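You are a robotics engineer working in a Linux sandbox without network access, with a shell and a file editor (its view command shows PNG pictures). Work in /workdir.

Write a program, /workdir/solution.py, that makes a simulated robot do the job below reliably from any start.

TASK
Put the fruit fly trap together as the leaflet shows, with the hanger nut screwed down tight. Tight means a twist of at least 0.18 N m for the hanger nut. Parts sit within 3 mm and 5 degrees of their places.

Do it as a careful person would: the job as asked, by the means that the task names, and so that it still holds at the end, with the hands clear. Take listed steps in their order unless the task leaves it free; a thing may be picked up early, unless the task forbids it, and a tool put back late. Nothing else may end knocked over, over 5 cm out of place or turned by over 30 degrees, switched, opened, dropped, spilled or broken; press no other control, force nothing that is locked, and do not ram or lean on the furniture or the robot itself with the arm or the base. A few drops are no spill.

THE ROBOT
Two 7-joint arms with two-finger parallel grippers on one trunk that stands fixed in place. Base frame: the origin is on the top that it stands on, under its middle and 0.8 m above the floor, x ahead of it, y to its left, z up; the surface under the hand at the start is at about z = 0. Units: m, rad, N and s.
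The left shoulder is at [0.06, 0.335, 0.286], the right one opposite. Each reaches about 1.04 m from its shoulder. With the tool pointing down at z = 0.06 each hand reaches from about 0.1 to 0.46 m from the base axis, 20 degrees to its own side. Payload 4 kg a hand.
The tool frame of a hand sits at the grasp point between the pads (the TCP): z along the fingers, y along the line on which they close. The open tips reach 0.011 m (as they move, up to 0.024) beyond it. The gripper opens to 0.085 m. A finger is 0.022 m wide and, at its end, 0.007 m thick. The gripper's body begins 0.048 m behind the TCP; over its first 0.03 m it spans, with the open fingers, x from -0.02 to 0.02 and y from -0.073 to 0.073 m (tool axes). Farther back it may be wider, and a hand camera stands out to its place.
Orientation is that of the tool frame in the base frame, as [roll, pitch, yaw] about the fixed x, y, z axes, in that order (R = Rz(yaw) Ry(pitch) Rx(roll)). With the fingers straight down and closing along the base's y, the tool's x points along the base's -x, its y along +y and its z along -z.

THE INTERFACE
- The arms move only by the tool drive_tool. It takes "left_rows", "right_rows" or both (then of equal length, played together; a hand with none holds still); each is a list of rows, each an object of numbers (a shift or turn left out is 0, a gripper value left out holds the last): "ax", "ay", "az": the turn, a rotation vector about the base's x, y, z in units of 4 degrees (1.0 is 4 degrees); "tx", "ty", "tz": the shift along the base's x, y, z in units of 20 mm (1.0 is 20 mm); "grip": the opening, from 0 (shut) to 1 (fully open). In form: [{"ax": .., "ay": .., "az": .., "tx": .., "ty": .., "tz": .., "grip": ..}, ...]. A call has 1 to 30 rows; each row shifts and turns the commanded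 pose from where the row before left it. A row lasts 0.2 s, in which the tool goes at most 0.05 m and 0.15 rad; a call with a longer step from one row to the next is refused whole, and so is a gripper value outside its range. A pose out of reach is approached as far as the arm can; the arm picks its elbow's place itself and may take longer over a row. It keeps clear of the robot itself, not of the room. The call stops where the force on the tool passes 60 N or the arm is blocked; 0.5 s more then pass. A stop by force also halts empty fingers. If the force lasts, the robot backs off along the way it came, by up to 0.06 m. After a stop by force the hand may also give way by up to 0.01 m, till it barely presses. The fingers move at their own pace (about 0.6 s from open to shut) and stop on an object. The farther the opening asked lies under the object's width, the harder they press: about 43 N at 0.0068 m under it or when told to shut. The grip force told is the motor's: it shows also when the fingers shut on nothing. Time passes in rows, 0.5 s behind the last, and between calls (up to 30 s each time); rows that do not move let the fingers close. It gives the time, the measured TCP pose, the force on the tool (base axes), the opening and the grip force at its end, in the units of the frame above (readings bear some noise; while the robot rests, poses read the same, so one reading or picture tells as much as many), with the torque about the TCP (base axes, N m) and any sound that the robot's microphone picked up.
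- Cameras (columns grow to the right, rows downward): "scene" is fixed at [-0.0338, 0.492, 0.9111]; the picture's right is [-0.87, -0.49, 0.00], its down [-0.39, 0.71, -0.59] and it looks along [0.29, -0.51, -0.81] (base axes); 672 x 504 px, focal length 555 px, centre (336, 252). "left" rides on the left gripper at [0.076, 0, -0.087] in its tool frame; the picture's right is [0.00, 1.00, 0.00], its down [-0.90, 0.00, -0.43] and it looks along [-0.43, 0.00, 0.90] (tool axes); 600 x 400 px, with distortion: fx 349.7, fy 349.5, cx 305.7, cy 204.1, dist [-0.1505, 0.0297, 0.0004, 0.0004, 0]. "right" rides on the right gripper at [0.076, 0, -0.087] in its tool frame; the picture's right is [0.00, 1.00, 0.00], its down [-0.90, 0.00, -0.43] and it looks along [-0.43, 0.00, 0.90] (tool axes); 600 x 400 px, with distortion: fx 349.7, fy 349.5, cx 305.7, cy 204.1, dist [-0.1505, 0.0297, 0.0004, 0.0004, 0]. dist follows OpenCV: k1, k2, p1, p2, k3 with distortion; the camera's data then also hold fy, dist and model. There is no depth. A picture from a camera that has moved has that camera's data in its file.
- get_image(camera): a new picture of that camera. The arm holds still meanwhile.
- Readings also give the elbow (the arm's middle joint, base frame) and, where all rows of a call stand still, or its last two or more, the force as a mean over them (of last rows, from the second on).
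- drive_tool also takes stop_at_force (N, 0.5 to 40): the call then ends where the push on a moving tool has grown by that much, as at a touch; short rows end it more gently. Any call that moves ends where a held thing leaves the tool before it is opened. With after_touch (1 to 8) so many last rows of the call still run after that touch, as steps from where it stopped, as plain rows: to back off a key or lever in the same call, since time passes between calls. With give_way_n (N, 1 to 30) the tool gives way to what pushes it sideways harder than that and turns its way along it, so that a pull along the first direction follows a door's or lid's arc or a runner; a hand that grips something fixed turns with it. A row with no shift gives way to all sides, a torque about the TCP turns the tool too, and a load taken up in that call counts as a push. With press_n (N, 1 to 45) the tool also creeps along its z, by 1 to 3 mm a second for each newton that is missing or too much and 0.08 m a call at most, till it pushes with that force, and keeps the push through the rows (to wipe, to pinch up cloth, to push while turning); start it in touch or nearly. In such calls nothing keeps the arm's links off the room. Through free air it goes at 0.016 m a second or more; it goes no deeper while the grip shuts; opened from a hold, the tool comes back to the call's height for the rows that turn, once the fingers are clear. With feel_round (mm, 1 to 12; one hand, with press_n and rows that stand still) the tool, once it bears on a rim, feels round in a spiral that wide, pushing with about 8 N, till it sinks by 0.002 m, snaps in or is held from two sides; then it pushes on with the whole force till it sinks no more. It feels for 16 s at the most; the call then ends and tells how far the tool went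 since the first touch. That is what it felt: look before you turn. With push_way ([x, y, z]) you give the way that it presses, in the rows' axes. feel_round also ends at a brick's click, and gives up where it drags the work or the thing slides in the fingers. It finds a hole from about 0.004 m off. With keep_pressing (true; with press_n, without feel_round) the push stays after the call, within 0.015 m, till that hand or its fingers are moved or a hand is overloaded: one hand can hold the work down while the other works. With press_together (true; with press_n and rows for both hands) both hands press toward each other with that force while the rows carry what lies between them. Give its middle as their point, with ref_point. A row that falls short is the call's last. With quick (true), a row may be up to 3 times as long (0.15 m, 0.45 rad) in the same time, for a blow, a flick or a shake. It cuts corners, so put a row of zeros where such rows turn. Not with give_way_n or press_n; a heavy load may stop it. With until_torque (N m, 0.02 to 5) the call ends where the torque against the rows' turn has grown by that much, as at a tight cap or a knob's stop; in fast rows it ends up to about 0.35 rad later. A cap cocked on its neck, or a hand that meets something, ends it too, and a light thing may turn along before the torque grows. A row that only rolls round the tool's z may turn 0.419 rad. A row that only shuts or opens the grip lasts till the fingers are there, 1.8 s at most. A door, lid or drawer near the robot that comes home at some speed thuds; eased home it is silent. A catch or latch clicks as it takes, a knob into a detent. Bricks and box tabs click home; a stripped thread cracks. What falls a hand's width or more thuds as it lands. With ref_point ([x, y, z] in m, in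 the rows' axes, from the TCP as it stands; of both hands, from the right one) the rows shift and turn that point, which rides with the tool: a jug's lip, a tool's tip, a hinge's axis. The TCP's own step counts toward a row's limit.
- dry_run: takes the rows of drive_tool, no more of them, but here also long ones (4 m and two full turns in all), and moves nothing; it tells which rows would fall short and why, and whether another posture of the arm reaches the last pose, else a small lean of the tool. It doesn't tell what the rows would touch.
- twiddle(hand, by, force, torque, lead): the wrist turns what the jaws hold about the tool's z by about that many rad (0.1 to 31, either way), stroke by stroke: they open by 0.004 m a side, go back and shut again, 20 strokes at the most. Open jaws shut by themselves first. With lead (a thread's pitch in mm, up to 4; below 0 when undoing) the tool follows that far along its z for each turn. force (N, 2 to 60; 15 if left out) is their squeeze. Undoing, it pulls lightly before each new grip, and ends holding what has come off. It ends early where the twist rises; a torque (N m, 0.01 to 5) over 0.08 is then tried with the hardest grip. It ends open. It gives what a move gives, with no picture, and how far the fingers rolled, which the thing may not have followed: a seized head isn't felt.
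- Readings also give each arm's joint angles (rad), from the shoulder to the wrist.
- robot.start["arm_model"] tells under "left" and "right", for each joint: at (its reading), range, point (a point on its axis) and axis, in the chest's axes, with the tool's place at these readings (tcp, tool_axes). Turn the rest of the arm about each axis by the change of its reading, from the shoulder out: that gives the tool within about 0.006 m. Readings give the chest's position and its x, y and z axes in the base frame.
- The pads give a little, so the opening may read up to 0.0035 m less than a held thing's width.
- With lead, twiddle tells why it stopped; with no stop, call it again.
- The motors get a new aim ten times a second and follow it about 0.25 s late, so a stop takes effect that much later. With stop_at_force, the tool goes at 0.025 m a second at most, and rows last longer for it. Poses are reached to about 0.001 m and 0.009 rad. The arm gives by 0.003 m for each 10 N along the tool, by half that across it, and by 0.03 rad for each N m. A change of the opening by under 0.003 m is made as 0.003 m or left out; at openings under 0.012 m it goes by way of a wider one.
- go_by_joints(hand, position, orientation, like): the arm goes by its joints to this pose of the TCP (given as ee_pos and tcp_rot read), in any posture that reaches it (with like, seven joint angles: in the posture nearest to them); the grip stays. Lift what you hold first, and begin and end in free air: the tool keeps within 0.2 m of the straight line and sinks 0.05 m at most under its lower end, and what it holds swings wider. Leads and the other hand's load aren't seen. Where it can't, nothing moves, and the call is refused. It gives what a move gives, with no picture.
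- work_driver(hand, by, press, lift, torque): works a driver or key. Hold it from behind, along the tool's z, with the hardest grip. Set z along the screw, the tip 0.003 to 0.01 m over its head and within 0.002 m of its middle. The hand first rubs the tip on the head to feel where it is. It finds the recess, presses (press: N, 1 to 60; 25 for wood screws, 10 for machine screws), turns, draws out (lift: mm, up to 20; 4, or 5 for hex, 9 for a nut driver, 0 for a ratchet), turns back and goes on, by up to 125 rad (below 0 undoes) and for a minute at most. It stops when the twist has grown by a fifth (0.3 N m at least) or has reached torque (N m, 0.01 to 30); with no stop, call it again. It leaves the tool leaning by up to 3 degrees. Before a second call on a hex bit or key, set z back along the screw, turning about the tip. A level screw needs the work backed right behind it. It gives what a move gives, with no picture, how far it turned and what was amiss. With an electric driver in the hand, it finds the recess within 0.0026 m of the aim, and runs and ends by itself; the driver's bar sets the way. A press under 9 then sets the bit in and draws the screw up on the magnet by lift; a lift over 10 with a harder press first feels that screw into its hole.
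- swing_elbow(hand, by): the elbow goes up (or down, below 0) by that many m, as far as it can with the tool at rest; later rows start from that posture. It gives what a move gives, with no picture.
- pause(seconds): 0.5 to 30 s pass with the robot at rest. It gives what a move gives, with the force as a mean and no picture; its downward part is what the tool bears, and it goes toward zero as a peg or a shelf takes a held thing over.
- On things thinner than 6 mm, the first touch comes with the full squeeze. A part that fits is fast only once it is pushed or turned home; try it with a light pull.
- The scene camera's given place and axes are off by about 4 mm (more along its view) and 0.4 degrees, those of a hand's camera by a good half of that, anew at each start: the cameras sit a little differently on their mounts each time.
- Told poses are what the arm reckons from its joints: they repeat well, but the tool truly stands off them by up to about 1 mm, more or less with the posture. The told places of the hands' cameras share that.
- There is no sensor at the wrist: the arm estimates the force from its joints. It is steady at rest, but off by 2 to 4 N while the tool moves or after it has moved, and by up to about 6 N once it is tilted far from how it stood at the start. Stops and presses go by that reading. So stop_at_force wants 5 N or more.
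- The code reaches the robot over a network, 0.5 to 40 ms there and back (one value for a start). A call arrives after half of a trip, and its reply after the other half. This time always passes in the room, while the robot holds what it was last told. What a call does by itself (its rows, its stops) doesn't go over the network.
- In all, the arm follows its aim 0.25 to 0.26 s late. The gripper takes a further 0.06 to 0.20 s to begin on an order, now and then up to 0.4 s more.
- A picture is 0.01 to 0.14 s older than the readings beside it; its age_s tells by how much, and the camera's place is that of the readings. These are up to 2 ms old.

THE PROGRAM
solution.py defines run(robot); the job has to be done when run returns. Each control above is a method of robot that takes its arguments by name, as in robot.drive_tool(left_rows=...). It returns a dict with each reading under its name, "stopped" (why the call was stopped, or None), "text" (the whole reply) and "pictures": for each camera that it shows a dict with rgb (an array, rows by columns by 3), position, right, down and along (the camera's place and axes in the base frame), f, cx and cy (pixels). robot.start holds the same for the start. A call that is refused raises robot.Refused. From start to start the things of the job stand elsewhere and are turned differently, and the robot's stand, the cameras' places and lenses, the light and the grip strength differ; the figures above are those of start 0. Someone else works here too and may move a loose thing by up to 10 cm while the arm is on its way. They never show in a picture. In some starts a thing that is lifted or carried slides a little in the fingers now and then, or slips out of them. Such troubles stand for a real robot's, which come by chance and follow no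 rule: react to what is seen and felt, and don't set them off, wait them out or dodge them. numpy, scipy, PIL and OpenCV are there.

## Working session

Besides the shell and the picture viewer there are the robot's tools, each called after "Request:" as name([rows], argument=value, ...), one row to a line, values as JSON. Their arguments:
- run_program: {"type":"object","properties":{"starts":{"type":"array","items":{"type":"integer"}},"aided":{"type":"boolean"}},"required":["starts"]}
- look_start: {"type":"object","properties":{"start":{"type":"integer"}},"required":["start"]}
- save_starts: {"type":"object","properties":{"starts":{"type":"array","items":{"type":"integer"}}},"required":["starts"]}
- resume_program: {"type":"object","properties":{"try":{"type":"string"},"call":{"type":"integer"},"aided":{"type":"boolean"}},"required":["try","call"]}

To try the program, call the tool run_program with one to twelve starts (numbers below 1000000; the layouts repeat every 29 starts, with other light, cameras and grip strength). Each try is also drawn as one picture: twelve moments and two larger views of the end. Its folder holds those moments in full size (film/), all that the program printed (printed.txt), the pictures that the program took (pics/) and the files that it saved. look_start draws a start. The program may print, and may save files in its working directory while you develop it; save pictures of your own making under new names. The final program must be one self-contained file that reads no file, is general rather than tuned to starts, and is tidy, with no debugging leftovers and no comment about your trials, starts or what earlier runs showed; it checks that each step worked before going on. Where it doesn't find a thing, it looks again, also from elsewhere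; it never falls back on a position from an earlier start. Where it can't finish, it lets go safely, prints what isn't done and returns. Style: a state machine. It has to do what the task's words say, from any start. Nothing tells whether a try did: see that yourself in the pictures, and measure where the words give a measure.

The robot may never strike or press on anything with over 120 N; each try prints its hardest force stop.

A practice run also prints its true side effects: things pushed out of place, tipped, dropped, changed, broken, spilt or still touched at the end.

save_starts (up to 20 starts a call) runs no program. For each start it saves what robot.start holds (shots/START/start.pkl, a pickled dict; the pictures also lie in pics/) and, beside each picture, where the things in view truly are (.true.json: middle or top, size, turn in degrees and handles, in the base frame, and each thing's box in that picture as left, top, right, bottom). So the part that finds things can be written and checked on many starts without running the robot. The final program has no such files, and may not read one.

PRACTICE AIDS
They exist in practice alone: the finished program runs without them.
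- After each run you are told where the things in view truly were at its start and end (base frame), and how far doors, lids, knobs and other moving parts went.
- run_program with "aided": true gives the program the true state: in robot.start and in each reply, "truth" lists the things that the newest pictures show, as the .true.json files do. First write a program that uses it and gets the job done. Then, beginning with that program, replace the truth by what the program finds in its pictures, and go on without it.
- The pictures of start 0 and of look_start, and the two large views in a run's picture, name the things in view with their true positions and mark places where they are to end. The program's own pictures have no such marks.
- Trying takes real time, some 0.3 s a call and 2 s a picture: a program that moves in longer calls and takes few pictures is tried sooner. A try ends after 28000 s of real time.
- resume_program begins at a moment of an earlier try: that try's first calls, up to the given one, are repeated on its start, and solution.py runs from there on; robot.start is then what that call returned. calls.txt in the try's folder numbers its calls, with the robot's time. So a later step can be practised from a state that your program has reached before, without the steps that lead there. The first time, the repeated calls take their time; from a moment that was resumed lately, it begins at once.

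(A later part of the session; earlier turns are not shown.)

```bash
cd /workdir && cat src/a_geometry.py src/b_shapes.py src/c_vision.py
```

```text
"""Assembles the fruit fly trap: threads its parts onto the base's rod and screws the nut tight.

The parts are turned bodies, so each is found and measured by fitting the outline of its profile
to the edges in the hand cameras' pictures. Grips and arm postures are chosen by reach and
clearance. A state machine takes one part after the other and checks every step.
"""
import copy
import math
from collections import namedtuple
from enum import Enum

import cv2
import numpy as np
from scipy.spatial.transform import Rotation

MM = 0.001
OPEN = 0.085
UP = np.array([0.0, 0.0, 1.0])


# ---------------------------------------------------------------- geometry

class Pose(namedtuple("Pose", "p R")):
    """A frame, or an array of frames: origin p and axes as the columns of R."""

    def __matmul__(self, other):
        return Pose(self.p + (self.R @ other.p[..., None])[..., 0], self.R @ other.R)

    def inverse(self):
        back = np.swapaxes(self.R, -1, -2)
        return Pose(-(back @ self.p[..., None])[..., 0], back)

    def place(self, points):
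        return points @ np.swapaxes(self.R, -1, -2) + self.p[..., None, :]

    def at(self, height):
        return self.p + height * self.R[..., 2]

    def shifted(self, by):
        return Pose(self.p + by, self.R)

    def pick(self, index):
        return Pose(self.p[index], self.R[index])

    def tilt(self):
        return math.degrees(math.acos(np.clip(self.R[2, 2], -1, 1)))


def stacked(poses):
    return Pose(np.array([pose.p for pose in poses]), np.array([pose.R for pose in poses]))


def unit(v):
    return v / np.maximum(np.linalg.norm(v, axis=-1, keepdims=True), 1e-12)


def turn(vector):
    return Rotation.from_rotvec(vector).as_matrix()


def turn_between(start, end):
    return Rotation.from_matrix(end @ np.swapaxes(start, -1, -2)).as_rotvec()


def euler(axes, *degrees):
    return Rotation.from_euler(axes, degrees, degrees=True).as_matrix().reshape(3, 3)


def hand_axes(heading, lean):
    """Tool axes with the fingers down, leaning by `lean` degrees toward the camera's side."""
    return euler("ZYX", heading, -lean, 180)


def heading_of(axes):
    return math.degrees(math.atan2(axes[0, 1], -axes[1, 1]))


def wrapped(degrees):
    return (degrees + 180) % 360 - 180


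def fingertip(opening):
    """How far the fingertips reach beyond the TCP at this opening."""
    return math.sqrt(0.0572 ** 2 - (0.0371 - (OPEN - max(opening, 0.011)) / 2) ** 2) - 0.0326


# ---------------------------------------------------------------- the parts

# How each material differs from the grey surroundings in RGB: not at all where that depends on the light.
TINTS = {
    "ground": (0, 0, 0), "red": (1, -0.5, -0.5), "green": (-0.2, 0.4, -0.2), "yellow": (0.5, 0.5, -1),
    "purple": (0.15, -0.35, 0.2), "black": (-0.3, -0.3, -0.3), "steel": (0, 0, 0), "grid": (0, 0, 0), "clear": (0, 0, 0),
}
MATERIALS = list(TINTS)
TINT_TABLE = np.array(list(TINTS.values()))

Outline = namedtuple("Outline", "points tangents tints")


class Shape:
    """A turned body, given as (material, polygon of (radius, height) in mm) sections."""

    def __init__(self, *sections, eye=None):
        self.sections, self.eye = sections, eye
        sides = [(*a, *b, MATERIALS.index(material), section) for section, (material, polygon) in enumerate(sections)
                 for a, b in zip(polygon, polygon[1:] + polygon[:1]) if a[0] or b[0]]
        table = np.array(sides, float)
        self.r0, self.z0, self.r1, self.z1 = table[:, :4].T * MM
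        self.material = table[:, 4].astype(int)
        self.material[(self.material == MATERIALS.index("grid")) & (self.r0 == self.r1)] = MATERIALS.index("black")
        self.solid = self.material != MATERIALS.index("clear")
        self.slope = np.arctan2(self.z1 - self.z0, self.r1 - self.r0)
        self.radius = self.r0.max()
        self.height = (eye[0] + eye[1] + eye[2]) * MM if eye else self.z0.max()
        rings = [(r, z, m, s, a) for r, z, m, s in zip(self.r0, self.z0, self.material, table[:, 5]) if r > 0
                 for a in np.linspace(0, 2 * np.pi, int(np.clip(1500 * r, 14, 56)), endpoint=False)]
        r, z, self.ring_material, self.ring_section, angle = np.array(rings).T
        self.ring_points = np.column_stack([r * np.cos(angle), r * np.sin(angle), z])
        self.ring_tangents = np.column_stack([-np.sin(angle), np.cos(angle), 0 * z])

    def raised(self, height):
        return [(material, [(r, z + height / MM) for r, z in polygon]) for material, polygon in self.sections]

    def _hits(self, eye, rays):
        """For each ray, the distance to the first opaque side and that side's index (-1: none)."""
        rise = self.z1 - self.z0
        flat = np.abs(rise) < 1e-9
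        k = (self.r1 - self.r0) / np.where(flat, 1, rise)
        dx, dy, dz = rays.T[:, :, None]
        r_eye = self.r0 + k * (eye[2] - self.z0)
        a = dx * dx + dy * dy - (k * dz) ** 2
        b = eye[0] * dx + eye[1] * dy - r_eye * k * dz
        c = eye[0] ** 2 + eye[1] ** 2 - r_eye ** 2
        with np.errstate(invalid="ignore", divide="ignore"):
            root = np.sqrt(b * b - a * c)
            t = np.where(flat, (self.z0 - eye[2]) / dz, [(-b - root) / a, (-b + root) / a])
            share = np.where(flat, (np.hypot(eye[0] + t * dx, eye[1] + t * dy) - self.r0) / (self.r1 - self.r0),
                             (eye[2] + t * dz - self.z0) / rise)
            t = np.where((t > 0) & (share >= 0) & (share <= 1) & self.solid, t, np.inf).min(0)
        distance = t.min(1)
        return distance, np.where(np.isfinite(distance), t.argmin(1), -1)

    def _flanks(self, eye):
        """Points on the lines along which the cylinders and cones turn away from the eye."""
        found = [np.empty((0, 7))]
        for r0, z0, r1, z1, material in zip(self.r0, self.z0, self.r1, self.z1, self.material):
            if abs(z1 - z0) < 6 * MM:
                continue
            cosine = (r0 + (r1 - r0) * (eye[2] - z0) / (z1 - z0)) / max(math.hypot(*eye[:2]), 1e-9)
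            if abs(cosine) < 0.97:
                count = int(min(abs(z1 - z0) / (3 * MM), 16) * math.hypot(*unit(eye)[:2])) + 2
                share = (np.arange(count)[:, None] + 0.5) / count
                for angle in math.atan2(eye[1], eye[0]) + np.array([-1, 1]) * math.acos(cosine):
                    a, b = (np.array([r * math.cos(angle), r * math.sin(angle), z]) for r, z in ((r0, z0), (r1, z1)))
                    found.append(np.c_[a + share * (b - a), np.tile([*unit(b - a), material], (count, 1))])
        return np.vstack(found)

    def _eye_outline(self, eye):
        """Both edges of the ring that stands on the nut in its x-z plane."""
        height, radius, wire = np.array(self.eye) * MM
        angle = np.radians(np.arange(-30, 211, 12))
        middle = np.column_stack([radius * np.cos(angle), 0 * angle, height + radius * np.sin(angle)])
        along = np.column_stack([-np.sin(angle), 0 * angle, np.cos(angle)])
        side = unit(np.cross(middle - eye, along))
        points, along = np.vstack([middle - wire * side, middle + wire * side]), np.vstack([along, -along])
        distance, behind = self._hits(eye, unit(points - eye))
        gaps = np.linalg.norm(np.cross(middle[None] - eye, unit(points - eye)[:, None]), axis=2).min(1)
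        seen = (distance > np.linalg.norm(points - eye, axis=1)) & (gaps > 0.8 * wire)
        tints = np.where(behind[:, None] < 0, TINTS["black"], 0.0)
        return points[seen], along[seen], tints[seen]

    def outline(self, eye):
        """The edges seen from the eye (in the body's frame), with the change of tint across each."""
        flanks = self._flanks(eye)
        points, tangents = np.vstack([self.ring_points, flanks[:, :3]]), np.vstack([self.ring_tangents, flanks[:, 3:6]])
        clear = np.r_[self.ring_material, flanks[:, 6]] == MATERIALS.index("clear")
        side = 0.2 * MM * unit(np.cross(points - eye, tangents))
        (far_a, a), (far_b, b) = (self._hits(eye, unit(points + s * side - eye)) for s in (-1, 1))
        seen = np.maximum(far_a, far_b) > np.linalg.norm(points - eye, axis=1) - MM
        material_a, material_b = (np.where(i < 0, 0, self.material[i]) for i in (a, b))
        alike = (material_a == material_b) & ((a < 0) | (np.abs(np.sin(self.slope[a] - self.slope[b])) < 0.2))
        tints = np.where(clear[:, None], 0.0, TINT_TABLE[material_b] - TINT_TABLE[material_a])
        keep = seen & (clear | ~alike)
        parts = [(points[keep], tangents[keep], tints[keep])] + ([self._eye_outline(eye)] if self.eye else [])
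        points, tangents, tints = (np.vstack(column) for column in zip(*parts))
        return Outline(points, tangents, unit(tints))


def tube(inner, outer, bottom, top):
    return [(inner, bottom), (outer, bottom), (outer, top), (inner, top)]


# A way to hold a part: the hand's lean from the part's axis (degrees), the height on the part and
# the distance from its axis of the point held, how far behind the fingertips that point lies,
# the part's width there, and the opening with which the fingers go round it.
Grip = namedtuple("Grip", "lean height aside depth width opening")

# How a part shows from above: its colour or pattern, at which height and between which radii,
# and the support that its outline needs to be believed.
Cue = namedtuple("Cue", "kind level inner outer sure")

# seat: the height of its foot above the base's when it is in place.  tilts: how it may come to rest.
# grips: those with which it can go onto the rod.  handling: those with which it can only be moved
# or stood up.  short: how far above its seat the hand stops lowering it.
Part = namedtuple("Part", "name shape seat cue tilts grips handling short two_ended", defaults=((), (), 0.0, False))


def grips(leans, *millimetres):
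    return tuple(Grip(lean, *np.array(millimetres) * MM) for lean in leans)


BASE = Part("base",
            Shape(("red", [(0, 0), (48.9, 0), (48.9, 35.5), (46.3, 35.5), (46.3, 29.5), (42.3, 29.5), (41, 3), (9, 3),
                           (9, 16), (0, 16)]), ("steel", tube(0, 3.7, 16, 157))),
            0.0, Cue("red", 0.025, 0, 0.049, 0.45), (0,))
STRAINER = Part("strainer disc",
                Shape(("grid", tube(4.3, 10.3, 0, 24)),
                      *(("grid", tube(r - 1.3, r + 1.3, 0, 2.6)) for r in (16.2, 23.6, 31.1, 38.7))),
                0.016, Cue("rings", 0.002, 0.013, 0.041, 0.36), (0, 14),
                grips((37, 46), 21, 0, 10, 20.5, 40), grips((18, 0, -18), 18, 0, 8, 20.5, 40), 0.004)
HOLDER = Part("lure holder",
              Shape(("yellow", [(4.4, 0), (20.7, 0), (20.7, 20), (17.8, 20), (17.8, 2.8), (4.4, 2.8)])),
              0.040, Cue("yellow", 0.012, 0, 0.021, 0.5), (0, 35, 90, 145, 180),
              grips((37, 46, 55), 16, 0, 9, 42, 60),
              grips((18, 0, -18, -35, 70, 90, 110), 14, 0, 7, 42, 60) + grips((128, 145, 180, 215), 6, 0, 7, 42, 60))
RING = Part("lure ring", Shape(("purple", tube(4.3, 14.7, 0, 32))),
            0.043, Cue("purple", 0.018, 0, 0.017, 0.5), (0, 45, 90),
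            grips((37, 46, 55), 27, 0, 8, 29.5, 48), grips((18, 0, -18, -35, 68, 90, -60), 22, 0, 6, 29.5, 48), 0.007, True)
SLEEVE = Part("sleeve", Shape(("clear", tube(41.8, 44.4, 0, 68))),
              0.030, Cue("rings", 0.068, 0.040, 0.046, 0.5), (0, 10),
              grips((22,), 58, 43.6, 9, 4.5, 22) + grips((22,), 58, -43.6, 9, 4.5, 22),
              grips((0,), 58, 43.6, 9, 4.5, 22) + grips((0,), 58, -43.6, 9, 4.5, 22), two_ended=True)
PLATE = Part("entry plate",
             Shape(("red", [(4.3, 0), (41, 0), (41, 7.5), (48, 7.5), (48, 9), (12.6, 9), (12.6, 32), (4.3, 32)])),
             0.092, Cue("red", 0.010, 0, 0.048, 0.5), (0, 12),
             grips((37, 46), 28, 0, 10, 25, 44), grips((18, 0, -18), 25, 0, 8, 25, 44))
SHIELD = Part("rain shield",
              Shape(("green", [(4.3, 14), (55, 0), (57.8, 0), (57.8, 2.2), (11.6, 16.2), (11.6, 36), (4.3, 36)])),
              0.110, Cue("green", 0.008, 0, 0.058, 0.35), (0, 10),
              grips((37, 46), 33, 0, 10, 24.5, 44), grips((18, 0, -18), 31, 0, 8, 24.5, 44))
NUT = Part("hanger nut",
           Shape(("black", [(4, 0), (13.7, 0), (13.7, 18), (0, 18), (0, 12), (4, 12)]), eye=(26, 8.5, 2.3)),
           0.146, Cue("dark", 0.014, 0, 0.016, 0.55), (0, 90), grips((0,), 27, 0, 8, 4.8, 38),
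           grips((55, 64, -26, -35), 14.5, 0, 6, 27.4, 45) + grips((90, 120, 145, -60, -90, -125), 9, 0, 5, 27.4, 45), 0.007)
ORDER = (STRAINER, HOLDER, RING, SLEEVE, PLATE, SHIELD, NUT)


# ---------------------------------------------------------------- seeing

# A finger as boxes: half thickness, from and to outward of its pad, from and to behind its tip.
FINGER_BOXES = np.array([(12, -0.5, 9.5, 45, -1.5), (12, 0, 16, 45, 10), (15, 0, 25, 62, 37), (12, 15, 38, 90, 45),
                         (12, 30, 58, 95, 52), (21, -1, 22, 95, 52)]) * MM


def told_camera(picture):
    return Pose(np.array(picture["position"]), np.column_stack([picture[k] for k in ("right", "down", "along")]))


class Sight:
    """What a hand's camera takes in from one place, with its own fingers in the way."""

    def __init__(self, picture, camera, hand, opening):
        self.picture, self.camera, self.hand, self.opening = picture, camera, hand, opening
        self.focal = np.array([picture["f"], picture.get("fy", picture["f"])])
        self.centre = np.array([picture["cx"], picture["cy"]]) - 0.5
        self.lens = np.array(picture.get("dist", np.zeros(5)), float)
        self.size = np.array(picture["rgb"].shape[1::-1])
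        self.hidden = np.zeros(self.size[::-1], np.uint8)

    def without(self, things):
        """The same sight, less the parts of the picture that these (shape, pose) pairs cover."""
        rest = copy.copy(self)
        rest.hidden = self.hidden.copy()
        for shape, pose in things:
            pixels = self.project(pose.place(shape.ring_points)).astype(np.int32)
            for section in np.unique(shape.ring_section[shape.ring_material != MATERIALS.index("clear")]):
                hull = cv2.convexHull(pixels[shape.ring_section == section])
                cv2.fillConvexPoly(rest.hidden, hull, 1)
                cv2.polylines(rest.hidden, [hull], True, 1, 8)
        return rest

    def project(self, points):
        seen = (points - self.camera.p) @ self.camera.R
        x, y = np.moveaxis(seen[..., :2] / np.maximum(seen[..., 2:], 0.01), -1, 0)
        k1, k2, p1, p2, k3 = self.lens
        r2 = np.minimum(x * x + y * y, 2.0)
        gain = 1 + r2 * (k1 + r2 * (k2 + r2 * k3))
        bent = [x * gain + 2 * p1 * x * y + p2 * (r2 + 2 * x * x), y * gain + p1 * (r2 + 2 * y * y) + 2 * p2 * x * y]
        return np.stack(bent, -1) * self.focal + self.centre

    def shows(self, points):
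        """Which points lie in the picture and not behind a finger."""
        pixels = self.project(points)
        seen = ((pixels > 4) & (pixels < self.size - 5)).all(-1) & (sample(self.hidden, pixels) == 0)
        eye, ends = (self.camera.p - self.hand.p) @ self.hand.R, (points - self.hand.p) @ self.hand.R
        half, tip = self.opening / 2, fingertip(self.opening)
        for side in (-1, 1):
            for thick, inner, outer, back, front in FINGER_BOXES:
                box = np.array([(-thick, side * (half + inner), tip - back), (thick, side * (half + outer), tip - front)])
                with np.errstate(divide="ignore", invalid="ignore"):
                    a, b = ((corner - eye) / (ends - eye) for corner in box)
                seen &= np.minimum(a, b).max(-1) > np.minimum(np.maximum(a, b).min(-1), 1.05)
        return seen

    def edges_of(self, shape, pose):
        """The shape's visible edge points, their normals in the picture and the tints across them."""
        outline = shape.outline((self.camera.p - pose.p) @ pose.R)
        points = pose.place(outline.points)
        seen = self.shows(points)
        along = unit(self.project(points + 1e-4 * outline.tangents @ pose.R.T) - self.project(points))
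        return outline.points[seen], (along[:, ::-1] * (-1, 1))[seen], outline.tints[seen]


class View(Sight):
    """A sight with its picture."""

    def __init__(self, picture, camera, hand, opening):
        super().__init__(picture, camera, hand, opening)
        rgb = picture["rgb"].astype(np.float32)
        cast = np.median((rgb[::4, ::4] + 1) / (rgb[::4, ::4].mean(2, keepdims=True) + 1), axis=(0, 1))
        self.smooth = cv2.GaussianBlur(rgb / np.clip(cast, 0.9, 1.1), (0, 0), 0.7)

    def contrast(self, pixels, normals, tints, reach):
        """The expected kind of colour step across each edge point, in grey levels."""
        a, b = (sample(self.smooth, pixels + s * reach * normals) for s in (-1, 1))
        step = b - a
        plain = 0.6 * np.linalg.norm(step, axis=-1)
        return np.where(tints.any(-1), np.maximum((step * tints).sum(-1), 0), plain)


def sample(image, pixels):
    grid = pixels.reshape(-1, pixels.shape[-2], 2).astype(np.float32)
    values = cv2.remap(image, grid, None, cv2.INTER_LINEAR, borderMode=cv2.BORDER_REPLICATE)
    return values.reshape(pixels.shape[:-1] + image.shape[2:])


def strength(contrast):
    return contrast ** 2 / (contrast ** 2 + 7.0 ** 2)


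def nearest_edges(view, pixels, normals, tints, spread):
    """Along each normal, the distance to the likeliest edge and that edge's strength."""
    offsets = np.arange(-2.5 * spread - 1, 2.5 * spread + 1.01, 0.5)
    line = pixels[:, None] + offsets[:, None] * normals[:, None]
    sideways = (normals[:, ::-1] * (-1, 1))[:, None]
    profile = sum(view.contrast(line + s * sideways, normals[:, None], tints[:, None], 0.9) for s in (-1, 0, 1)) / 3
    before, here, after = profile[:, :-2], profile[:, 1:-1], profile[:, 2:]
    merit = np.sqrt(here) * ((here >= before) & (here > after)) * np.exp(-0.5 * (offsets[1:-1] / spread) ** 2)
    best = np.arange(len(pixels)), merit.argmax(1)
    fraction = 0.25 * (before - after)[best] / np.minimum((before - 2 * here + after)[best], -1e-6)
    return offsets[1:-1][best[1]] + np.clip(fraction, -0.25, 0.25), strength(here[best]) * (merit[best] > 0)


# support: the share of the outline that has an edge under it.  evidence: also grows with the
# outline's length.  mount: how the camera sits off its told place, where that was left free.
Fit = namedtuple("Fit", "pose support evidence mount", defaults=(None,))
NOTHING = Fit(None, 0.0, -np.inf)


def fit(views, shape, pose, slack, frame=np.eye(3), spreads=(4, 3, 2, 1.5, 1, 1)):
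    """Moves the pose till the outline lies on the pictures' edges.

    slack gives how far it may be off: three shifts (m) and three turns (degrees) in `frame`,
    and after them, to calibrate the camera, the same for its mount.
    """
    scale = np.reshape(slack, (-1, 2, 3)) * [[1], [math.pi / 180]]
    count, pivot = scale.size, pose.at(shape.height / 2)

    def moved(change):
        (shift, spin), *mount = scale * change.reshape(scale.shape)
        spin = turn(frame @ spin)
        return (Pose(pivot + frame @ shift + spin @ (pose.p - pivot), spin @ pose.R),
                *(Pose(shift, turn(spin)) for shift, spin in mount))

    def apparent(view, poses, mounts=None):
        return poses if mounts is None else view.camera @ (view.camera @ mounts).inverse() @ poses

    change = np.zeros(count)
    for spread in spreads:
        found = []
        trials = [stacked(poses) for poses in zip(*map(moved, change + 0.01 * np.eye(count + 1, count, -1)))]
        for view in views:
            poses = apparent(view, *trials)
            points, normals, tints = view.edges_of(shape, poses.pick(0))
            if len(points):
                pixels = view.project(poses.place(points))
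                slopes = ((pixels[1:] - pixels[0]) * normals).sum(-1).T / 0.01
                found.append(np.column_stack([*nearest_edges(view, pixels[0], normals, tints, spread),
                                              np.where(tints.any(1), 1.0, 0.5), slopes]))
        if sum(map(len, found)) < 15:
            return NOTHING._replace(pose=pose)
        found = np.vstack(found)
        (offsets, strengths, worth), slopes = found[:, :3].T, found[:, 3:]
        step = np.zeros(count)
        for _ in range(4):
            agree = strengths * worth / (1 + ((offsets - slopes @ step) / (0.6 * spread)) ** 2) ** 2
            weighted = slopes.T * agree * 300 * len(views) / worth.sum() / spread
            step = np.linalg.solve(weighted @ slopes + np.eye(count), weighted @ offsets - change)
        change += step
    backed = strengths * np.exp(-0.5 * (offsets - slopes @ step) ** 2)
    best, *mount = moved(change)
    return Fit(best, np.average(backed, weights=worth), worth @ (backed - 0.3), *mount)
```

```bash
cd /workdir && cat src/d_find.py src/e_arm.py src/f_bench.py
```

```text
# ---------------------------------------------------------------- finding

CELL = 0.0015


def shift_grid(across, step, axes=np.eye(3)[:2]):
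    line = np.arange(-math.ceil(across / step), math.ceil(across / step) + 1) * step
    return np.stack(np.meshgrid(line, line), -1).reshape(-1, 2) @ axes


def scan(view, shape, pose, across, axes=np.eye(3)[:2]):
    """The best of the places near this pose, the turn left as it is."""
    points, normals, tints = view.edges_of(shape, pose)
    if len(points) < 15:
        return NOTHING._replace(pose=pose)
    thinned = slice(None, None, len(points) // 200 + 1)
    shifts = shift_grid(across, 2.2 * np.linalg.norm(pose.p - view.camera.p) / view.focal[0], axes)
    pixels = view.project(pose.place(points[thinned]) + shifts[:, None])
    contrast = view.contrast(pixels, normals[thinned], tints[thinned], 1.5)
    support = np.average(strength(contrast / 2), 1, np.where(tints[thinned].any(1), 1.0, 0.5))
    return Fit(pose.shifted(shifts[support.argmax()]), support.max(), len(points) * (support.max() - 0.3))


def ring_kernel(inner, outer):
    reach = math.ceil(outer / CELL)
    x, y = np.mgrid[-reach:reach + 1, -reach:reach + 1] * CELL
    ring = (np.hypot(x, y) >= inner) & (np.hypot(x, y) <= outer)
    return (ring / ring.sum()).astype(np.float32), np.arctan2(y, x).astype(np.float32)


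def cue_map(rgb, seen, cue):
    """How much each cell of a picture from straight above looks like the middle of a part."""
    grey = rgb.mean(2)
    if cue.kind == "rings":
        dx, dy = (cv2.Sobel(grey, cv2.CV_32F, *order, scale=0.25) for order in ((0, 1), (1, 0)))
        edge, way = strength(np.hypot(dx, dy)) * seen, 2 * np.arctan2(dy, dx)
        ring, bearing = ring_kernel(cue.inner, cue.outer)
        return 2 * sum(cv2.filter2D(edge * wave(way), -1, ring * wave(2 * bearing)) for wave in (np.cos, np.sin))
    if cue.kind == "dark":
        level = np.log(grey + 10)
        disc = (ring_kernel(0, 1.5 * cue.outer)[0] > 0).astype(np.uint8)
        likely = np.clip(cv2.morphologyEx(level, cv2.MORPH_BLACKHAT, disc) / 0.7, 0, 1.3)
    else:
        chroma = rgb - grey[..., None]
        hue = unit(chroma) @ unit(np.array(TINTS[cue.kind]) - np.mean(TINTS[cue.kind]))
        likely = np.clip((hue - 0.75) / 0.15, 0, 1) * np.clip(np.linalg.norm(chroma, axis=2) / (grey + 30) / 0.12 - 0.5, 0, 1)
    return cv2.GaussianBlur((likely * seen).astype(np.float32), (0, 0), 0.5 * cue.outer / CELL)


def likely_places(view, cue, low, high):
    """Up to three places between these corners where the cue is strongest."""
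    xs, ys = (np.arange(a - 0.04, b + 0.04, CELL) for a, b in zip(low, high))
    cells = np.stack(np.meshgrid(xs, ys, [BOARD_TOP + cue.level], indexing="ij"), -1)[:, :, 0]
    seen = cv2.resize(view.shows(cells[::3, ::3]).astype(np.float32), cells.shape[1::-1])
    heat = cue_map(sample(view.smooth, view.project(cells)), seen, cue)
    peaks = (heat == cv2.dilate(heat, np.ones((15, 15)))) & (heat > 0.2)
    peaks &= ((cells[..., :2] > low) & (cells[..., :2] < high)).all(-1)
    order = np.argsort(-heat[peaks])[:3]
    return cells[peaks][order[heat[peaks][order] > 0.5 * heat[peaks].max(initial=0)]]


def resting(shape, axes, xy, level):
    """The pose in which a shape with these axes rests on the level, its middle over xy."""
    middle = axes[:, 2] * shape.height / 2
    return Pose(np.r_[xy[:2] - middle[:2], level - (shape.ring_points @ axes[2]).min()], axes)


def resting_axes(part):
    """The ways in which a part may lie about."""
    for tilt in part.tilts:
        ends = 180 if part.two_ended and tilt == 90 else 360
        for bearing in range(0, ends, 20 if tilt == 90 else 45) if tilt % 180 else (0,):
            for spin in range(0, 180, 60 if tilt else 30) if part.shape.eye else (0,):
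                yield euler("ZYZ", bearing, tilt, spin)


def measure(views, part, pose, bench):
    """Fits a part freely, and again on its foot or flank where it turns out to rest like that."""
    spin = 20 if part.shape.eye else 0.01
    tilt = 8 if len(part.tilts) > 1 else 0.3
    free = fit(views, part.shape, pose, (0.004, 0.004, 0.004, tilt, tilt, spin), pose.R)
    middle, now = free.pose.at(part.shape.height / 2), free.pose.tilt()
    rest = 90 * round(now / 90)
    hinge = unit(np.cross(UP, free.pose.R[:, 2]))
    rested = resting(part.shape, turn(hinge * math.radians(rest - now)) @ free.pose.R, middle, bench.level(middle))
    if abs(rest - now) > 14 or abs(rested.at(part.shape.height / 2)[2] - middle[2]) > 0.01:
        return free
    if rest == 90:
        frame = np.column_stack([rested.R[:, 2], np.cross(UP, rested.R[:, 2]), UP])
        flat = fit(views, part.shape, rested, (0.004, 0.004, 0.0007, spin, 0.5, 8), frame)
    else:
        flat = fit(views, part.shape, rested, (0.004, 0.004, 0.0007, 0.3, 0.3, spin))
    return flat if flat.support > 0.9 * free.support else free


def examine(view, part, place, bench):
    """The best account of the part at about this place, however it may lie."""
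    tried = []
    for axes in resting_axes(part):
        pose = resting(part.shape, axes, place, bench.level(place))
        ray = place - view.camera.p
        slip = ray * (pose.at(part.cue.level)[2] - place[2]) / ray[2]
        tried.append(scan(view, part.shape, pose.shifted(slip * (1, 1, 0)), 0.007 + 0.15 * part.shape.radius))
    chosen = [tried[0]] + sorted(tried[1:], key=lambda found: -found.support)[:4]
    fits = [measure([view], part, found.pose, bench) for found in chosen]
    return max(fits, key=lambda found: found.evidence * (1.15 if found.pose.tilt() < 2 else 1))


def search(view, part, bench, low, high):
    """The best account of the part anywhere between these corners."""
    fits = [examine(view, part, place, bench) for place in likely_places(view, part.cue, low, high)]
    return max((discounted(view, part, found) for found in fits), key=lambda found: found.support, default=NOTHING)


def discounted(view, part, found):
    """Trusts a fit less where much of the part is out of sight."""
    share = view.shows(found.pose.place(part.shape.ring_points)).mean()
    return found._replace(support=found.support * min(share / 0.7, 1))


def board_middle(views, guess):
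    """Where the board's outline, dark against the bench, fits best near this guess."""
    middle, shifts = np.r_[guess[:2], BOARD_TOP], np.arange(-0.11, 0.11, 0.002)
    for axis in (0, 1):
        across, along = np.eye(3)[axis], np.eye(3)[1 - axis]
        lines = middle + np.linspace(-0.9, 0.9, 40)[:, None] * BOARD_HALF[1 - axis] * along + shifts[:, None, None] * across
        score = np.zeros(len(shifts))
        for view in views:
            for side in (-1, 1):
                inner, outer = (lines + side * (BOARD_HALF[axis] + gap) * across for gap in (-0.004, 0.004))
                dark, light = (np.log(sample(view.smooth, view.project(line)).mean(-1) + 10) for line in (inner, outer))
                score += (np.clip(light - dark, 0, 0.4) * view.shows(inner) * view.shows(outer)).sum(1)
        middle += across * np.average(shifts, weights=score >= 0.9 * score.max())
    return middle[:2]



# ---------------------------------------------------------------- the arms

class Trouble(Exception):
    """A step did not come off."""


class Chain:
    """One arm's kinematics, worked out for many postures at once."""

    def __init__(self, model, chest):
        self.rest, self.limits = np.array(model["at"]), np.array(model["range"])
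        self.points, self.axes = np.array(model["point"]) + chest, unit(np.array(model["axis"]))
        self.tool = Pose(np.array(model["tcp"]) + chest, np.array(model["tool_axes"]).T)
        self.shoulder = np.r_[self.points[0, :2], self.points[1, 2]]
        self.upper, self.fore = (np.linalg.norm(self.points[i + 2] - self.points[i]) for i in (1, 3))
        self.hand = (self.tool.p - self.points[5]) @ self.tool.R[:, 2]
        self.sense = np.sign(self.axes[0, 2])

    def forward(self, joints):
        """The tool's poses, and the joints' points and axes."""
        frame, points, axes = Pose(np.zeros(3), np.eye(3)), [], []
        for point, axis, angle in zip(self.points, self.axes, (joints - self.rest).T):
            spin = turn(angle[:, None] * axis)
            frame = frame @ Pose(point - spin @ point, spin)
            points.append(frame.p + frame.R @ point)
            axes.append(frame.R @ axis)
        return frame @ self.tool, np.stack(points, 1), np.stack(axes, 1)

    def _guess(self, goals):
        """Postures with the elbow straight up over the line from shoulder to wrist."""
        span = goals.at(-self.hand) - self.shoulder
        length = np.clip(np.linalg.norm(span, axis=1), 0.25, self.upper + self.fore - 0.01)
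        bearing = np.arctan2(span[:, 1], span[:, 0])
        raised = np.arccos((self.upper ** 2 + length ** 2 - self.fore ** 2) / (2 * self.upper * length))
        joints = np.zeros((len(span), 7))
        joints[:, 0] = self.sense * bearing
        joints[:, 1] = np.arccos(unit(span)[:, 2]) - raised
        joints[:, 3] = np.arccos((length ** 2 - self.upper ** 2 - self.fore ** 2) / (2 * self.upper * self.fore))
        joints[:, 5] = 0.7
        heading = np.arctan2(goals.R[:, 0, 1], -goals.R[:, 1, 1])
        joints[:, 6] = self.sense * np.radians(wrapped(np.degrees(heading - bearing)))
        return joints

    def solve(self, goals, guess=None):
        """Postures for these tool poses, and the strain of each (inf where out of reach)."""
        joints = self._guess(goals) if guess is None else guess.copy()
        middle, half = self.limits.mean(1), np.diff(self.limits).ravel() / 2
        for iteration in range(36):
            tool, points, axes = self.forward(joints)
            miss = np.c_[goals.p - tool.p, 0.3 * turn_between(tool.R, goals.R)]
            columns = np.concatenate([np.cross(axes, tool.p[:, None] - points), 0.3 * axes], 2)
            rows = np.swapaxes(columns, 1, 2)
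            wish = -0.3 * ((joints - middle) / half) ** 7
            wish[:, :3] += 0.6 * np.cross(axes[:, :3], points[:, 3:4] - points[:, :3])[..., 2]
            wish *= iteration < 26
            left = miss[..., None] - rows @ wish[..., None]
            step = wish + (columns @ np.linalg.solve(rows @ columns + 2e-4 * np.eye(6), left))[..., 0]
            step *= np.minimum(1, 0.4 / np.abs(step).max(1, keepdims=True).clip(1e-9))
            joints = np.clip(joints + step, self.limits[:, 0] + 0.08, self.limits[:, 1] - 0.08)
        strain = (((joints - middle) / half) ** 8).sum(1) + 10 * np.maximum(0.45 - points[:, 3, 2], 0)
        return joints, np.where(np.linalg.norm(miss, axis=1) < 0.002, strain, np.inf)


class Arm:
    """One arm with its gripper and camera. `aim` is the pose last ordered, `pose` the one measured."""

    TRAVEL_HEIGHT = 0.265

    def __init__(self, robot, name):
        self.robot, self.name = robot, name
        self.chain = Chain(robot.start["arm_model"][name], np.array(robot.start["chest position"]))
        self._read(robot.start)
        self.aim, self.mount_error = self.pose, Pose(np.zeros(3), np.eye(3))
        self.mount = self.pose.inverse() @ told_camera(robot.start["pictures"][name])
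        self.side, self.parked = np.sign(self.chain.shoulder[1]), False

    def _read(self, reply):
        told = {key[len(self.name) + 1:]: value for key, value in reply.items() if key.startswith(self.name + "_")}
        self.pose = Pose(np.array(told["ee_pos"]), Rotation.from_euler("xyz", told["tcp_rot"]).as_matrix())
        self.joints, self.opening = np.array(told["joint angles"]), told["opening"]
        self.force, self.torque = np.array(told["contact_force"]), np.array(told["torque"])

    def drive(self, rows, **options):
        """Plays rows; tells why they were stopped, or None."""
        for first in range(0, len(rows), 30):
            reply = self.robot.drive_tool(**{self.name + "_rows": rows[first:first + 30]}, **options)
            self._read(reply)
            if reply["stopped"] or "press_n" in options:
                self.aim = self.pose
            if reply["stopped"]:
                return reply["stopped"]
        return None

    def slide(self, *goals, step=0.04, **options):
        """Goes through the poses in straight lines; tells why it was stopped, or None."""
        rows = []
        for goal in goals:
            shift, spin = goal.p - self.aim.p, turn_between(self.aim.R, goal.R)
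            count = max(math.ceil(max(np.linalg.norm(shift) / step, np.linalg.norm(spin) / 0.13)), 1)
            rows += [row(shift / count, spin / count)] * count
            self.aim = goal
        stopped = self.drive(rows + [{}], **options)
        if not stopped and (np.linalg.norm(self.pose.p - self.aim.p) > 0.005
                            or np.linalg.norm(turn_between(self.pose.R, self.aim.R)) > 0.05):
            self.aim = self.pose
            raise Trouble(f"the {self.name} arm fell short of its goal")
        return stopped

    def reach(self, *goals, **options):
        """As slide, where nothing may get in the way."""
        stopped = self.slide(*goals, **options)
        if stopped:
            raise Trouble(f"the {self.name} arm was stopped: {stopped}")

    def lower(self, distance, step=0.005):
        """Goes straight down till it touches something; tells whether it did."""
        return bool(self.slide(self.aim.shifted(-distance * UP), step=step, stop_at_force=6))

    def twist(self, degrees, press, **options):
        """Turns clockwise about the vertical while pressing down; tells why it was stopped, or None."""
        count = math.ceil(degrees / 10)
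        return self.drive([row(np.zeros(3), -math.radians(degrees / count) * UP)] * count + [{}], press_n=press, **options)

    def high(self, pose):
        return pose.shifted(max(self.TRAVEL_HEIGHT - pose.p[2], 0) * UP)

    def rise(self):
        if self.aim.p[2] < self.TRAVEL_HEIGHT - 0.005:
            self.reach(self.high(self.aim))

    def travel(self, goal):
        """Goes up, over in an easy posture, and down to the goal."""
        self.parked = False
        self.rise()
        low, _ = self.chain.solve(stacked([goal]))
        over = self.high(goal)
        posture = self.chain.solve(stacked([over]), low)[0][0]
        try:
            self._read(self.robot.go_by_joints(hand=self.name, position=over.p.tolist(), like=posture.tolist(),
                                               orientation=Rotation.from_matrix(over.R).as_euler("xyz").tolist()))
            arrived = np.linalg.norm(self.pose.p - over.p) < 0.003
            self.aim = over if arrived else self.pose
        except self.robot.Refused:
            share = np.linspace(0, 1, 9)[1:-1, None]
            swept = self.chain.forward(self.joints + share * (posture - self.joints))[0].R
            self.reach(*map(Pose, self.aim.p + share * (over.p - self.aim.p), swept), over)
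        self.reach(over, goal)

    def park(self):
        if not self.parked:
            self.travel(Pose(np.array([0.18, 0.55 * self.side, 0.36]), hand_axes(0, 0)))
            self.parked = True

    def grip(self, opening):
        self.drive([{"grip": opening / OPEN}])

    def holds(self, grip):
        return -0.0035 < self.opening - grip.width < 0.0025

    def look(self):
        picture = self.robot.get_image(camera=self.name)["pictures"][self.name]
        return View(picture, told_camera(picture) @ self.mount_error, self.pose, self.opening)

    def facing(self, target, height, axes, pixel):
        """The hand's pose at this height that puts the target at this place in the picture (in focal lengths)."""
        ray, start = axes @ self.mount.R @ np.r_[pixel, 1], target - axes @ self.mount.p
        return Pose(start + ray * (height - start[..., 2:]) / ray[..., 2:], axes)


def row(shift, spin):
    values = np.r_[shift / 0.02, np.degrees(spin) / 4]
    return dict(zip(("tx", "ty", "tz", "ax", "ay", "az"), values.tolist()))


# ---------------------------------------------------------------- the work place

BOARD_HALF, BOARD_TOP = np.array([0.095, 0.38]), 0.015
# Upright keep-out cylinders as (x, y, radius, top): the robot's own posts in the base frame, and
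# what stands round the board (grow bag, plant, scoop, sack), from the board's middle.
POSTS = np.array([(0.06, 0.33, 0.052, 0.4), (0.06, -0.33, 0.052, 0.4), (0.0, 0.0, 0.07, 1.0)])
ROUND_BOARD = np.array([(-0.156, 0.581, 0.168, 0.25), (0.265, 0.566, 0.18, 0.55), (0.05, -0.5, 0.1, 0.045),
                        (0.37, -0.23, 0.2, 0.22), (0.45, -0.25, 0.17, 0.48)])


def hand_balls(opening):
    """Balls (x, y, z, radius) that fill the gripper, its camera and the wrist."""
    half, tip = opening / 2, fingertip(opening)
    pairs = [(x, half + 0.0035, tip - 0.0035, 0.0035) for x in (-0.0075, 0.0075)]
    pairs += [(x, half + 0.005, tip - 0.02, 0.006) for x in (-0.006, 0.006)]
    pairs += [(0, half + 0.013, tip - 0.042, 0.015), (0, half / 2 + 0.036, -0.05, 0.02), (0, 0.025, -0.075, 0.025),
              (0.081, 0.008, -0.097, 0.024), (0.055, 0.025, -0.155, 0.025)]
    singles = [(0, 0, -0.115, 0.04), (0.05, 0, -0.115, 0.02)] + [(0, 0, z, 0.05) for z in (-0.16, -0.21, -0.26, -0.31)]
    return np.array(pairs + [(x, -y, z, r) for x, y, z, r in pairs] + singles)


def columns_round(shape, pose):
    """Upright cylinders (x, y, radius, top) that enclose a posed shape."""
    points = pose.place(np.vstack([shape.ring_points, [0, 0, shape.height]]))
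    found = []
    for top in np.unique(np.ceil(points[:, 2] / 0.004)) * 0.004:
        layer = points[points[:, 2] > top - 0.004, :2]
        middle = (layer.min(0) + layer.max(0)) / 2
        found.append((*middle, max(np.linalg.norm(layer - middle, axis=1).max(), 0.004), top))
    return np.array(found)


class Bench:
    """The board, and the room that the things on and round it leave for a hand."""

    def __init__(self):
        self.board = np.array([0.26, 0.08])
        self.things = {}

    def trap(self):
        return self.things[BASE.name][1]

    def on_rod(self, pose):
        return np.linalg.norm((pose.p - self.trap().p)[:2]) < 0.015

    def others(self, part):
        return [thing for name, thing in self.things.items() if name != part.name]

    def extent(self):
        """The corners of the area in which parts are looked for."""
        return np.array([0.02, self.board[1] - 0.52]), self.board + (BOARD_HALF[0] - 0.005, 0.52)

    def lookouts(self, start):
        """Spots to look at: the one given, and then others all over that area, the nearest first."""
        spots = [self.board + (x, y) for x in (-0.12, 0.03) for y in (-0.36, -0.18, 0, 0.18, 0.36)]
        return [start[:2]] + sorted(spots, key=lambda spot: np.linalg.norm(spot - start[:2]))

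    def level(self, xy):
        """The height of what bears a thing here."""
        return np.where((np.abs(xy[..., :2] - self.board) < BOARD_HALF).all(-1), BOARD_TOP, 0.0)

    def columns(self, without):
        loose = [columns_round(*thing) for name, thing in self.things.items() if name not in without]
        return np.vstack([POSTS, ROUND_BOARD + np.r_[self.board, 0, 0], *loose])

    def room(self, centres, radii, without=()):
        """The least gap between each set of balls and the things, the board and bench aside."""
        columns = self.columns(without)
        aside = np.linalg.norm(centres[..., None, :2] - columns[:, :2], axis=-1) - columns[:, 2]
        above = centres[..., None, 2] - columns[:, 3]
        gaps = np.hypot(np.maximum(aside, 0), np.maximum(above, 0)).min(-1)
        leaflet = self.board[0] + BOARD_HALF[0] + np.maximum(0.7 * centres[..., 2] - 0.016, 0.008)
        return (np.minimum(gaps, 0.82 * (leaflet - centres[..., 0])) - radii).min(-1)

    def headroom(self, centres, radii):
        """The least gap between each set of balls and the board or the bench."""
        aside = np.linalg.norm(np.maximum(np.abs(centres[..., :2] - self.board) - BOARD_HALF, 0), axis=-1)
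        over_board = np.hypot(aside, np.maximum(centres[..., 2] - BOARD_TOP, 0))
        return (np.minimum(over_board, centres[..., 2]) - radii).min(-1)

    def cost(self, arm, hands, openings, without=(), rises=(0.0,)):
        """How awkward each pose of the hand is; inf where it does not fit or cannot be reached."""
        balls = np.unique(np.vstack([hand_balls(opening) for opening in openings]), axis=0)
        centres = hands.place(balls[:, :3])
        room = self.room(centres, balls[:, 3], without)
        fits = (room > 0.002) & (self.headroom(centres, balls[:, 3]) > 0.001)
        cost = np.where(fits, 60 * np.maximum(0.025 - room, 0), np.inf)
        joints = None
        for rise in rises if fits.any() else ():
            joints, strain = arm.chain.solve(hands.pick(fits).shifted(rise * UP), joints)
            cost[fits] += strain / len(rises)
        return cost
```

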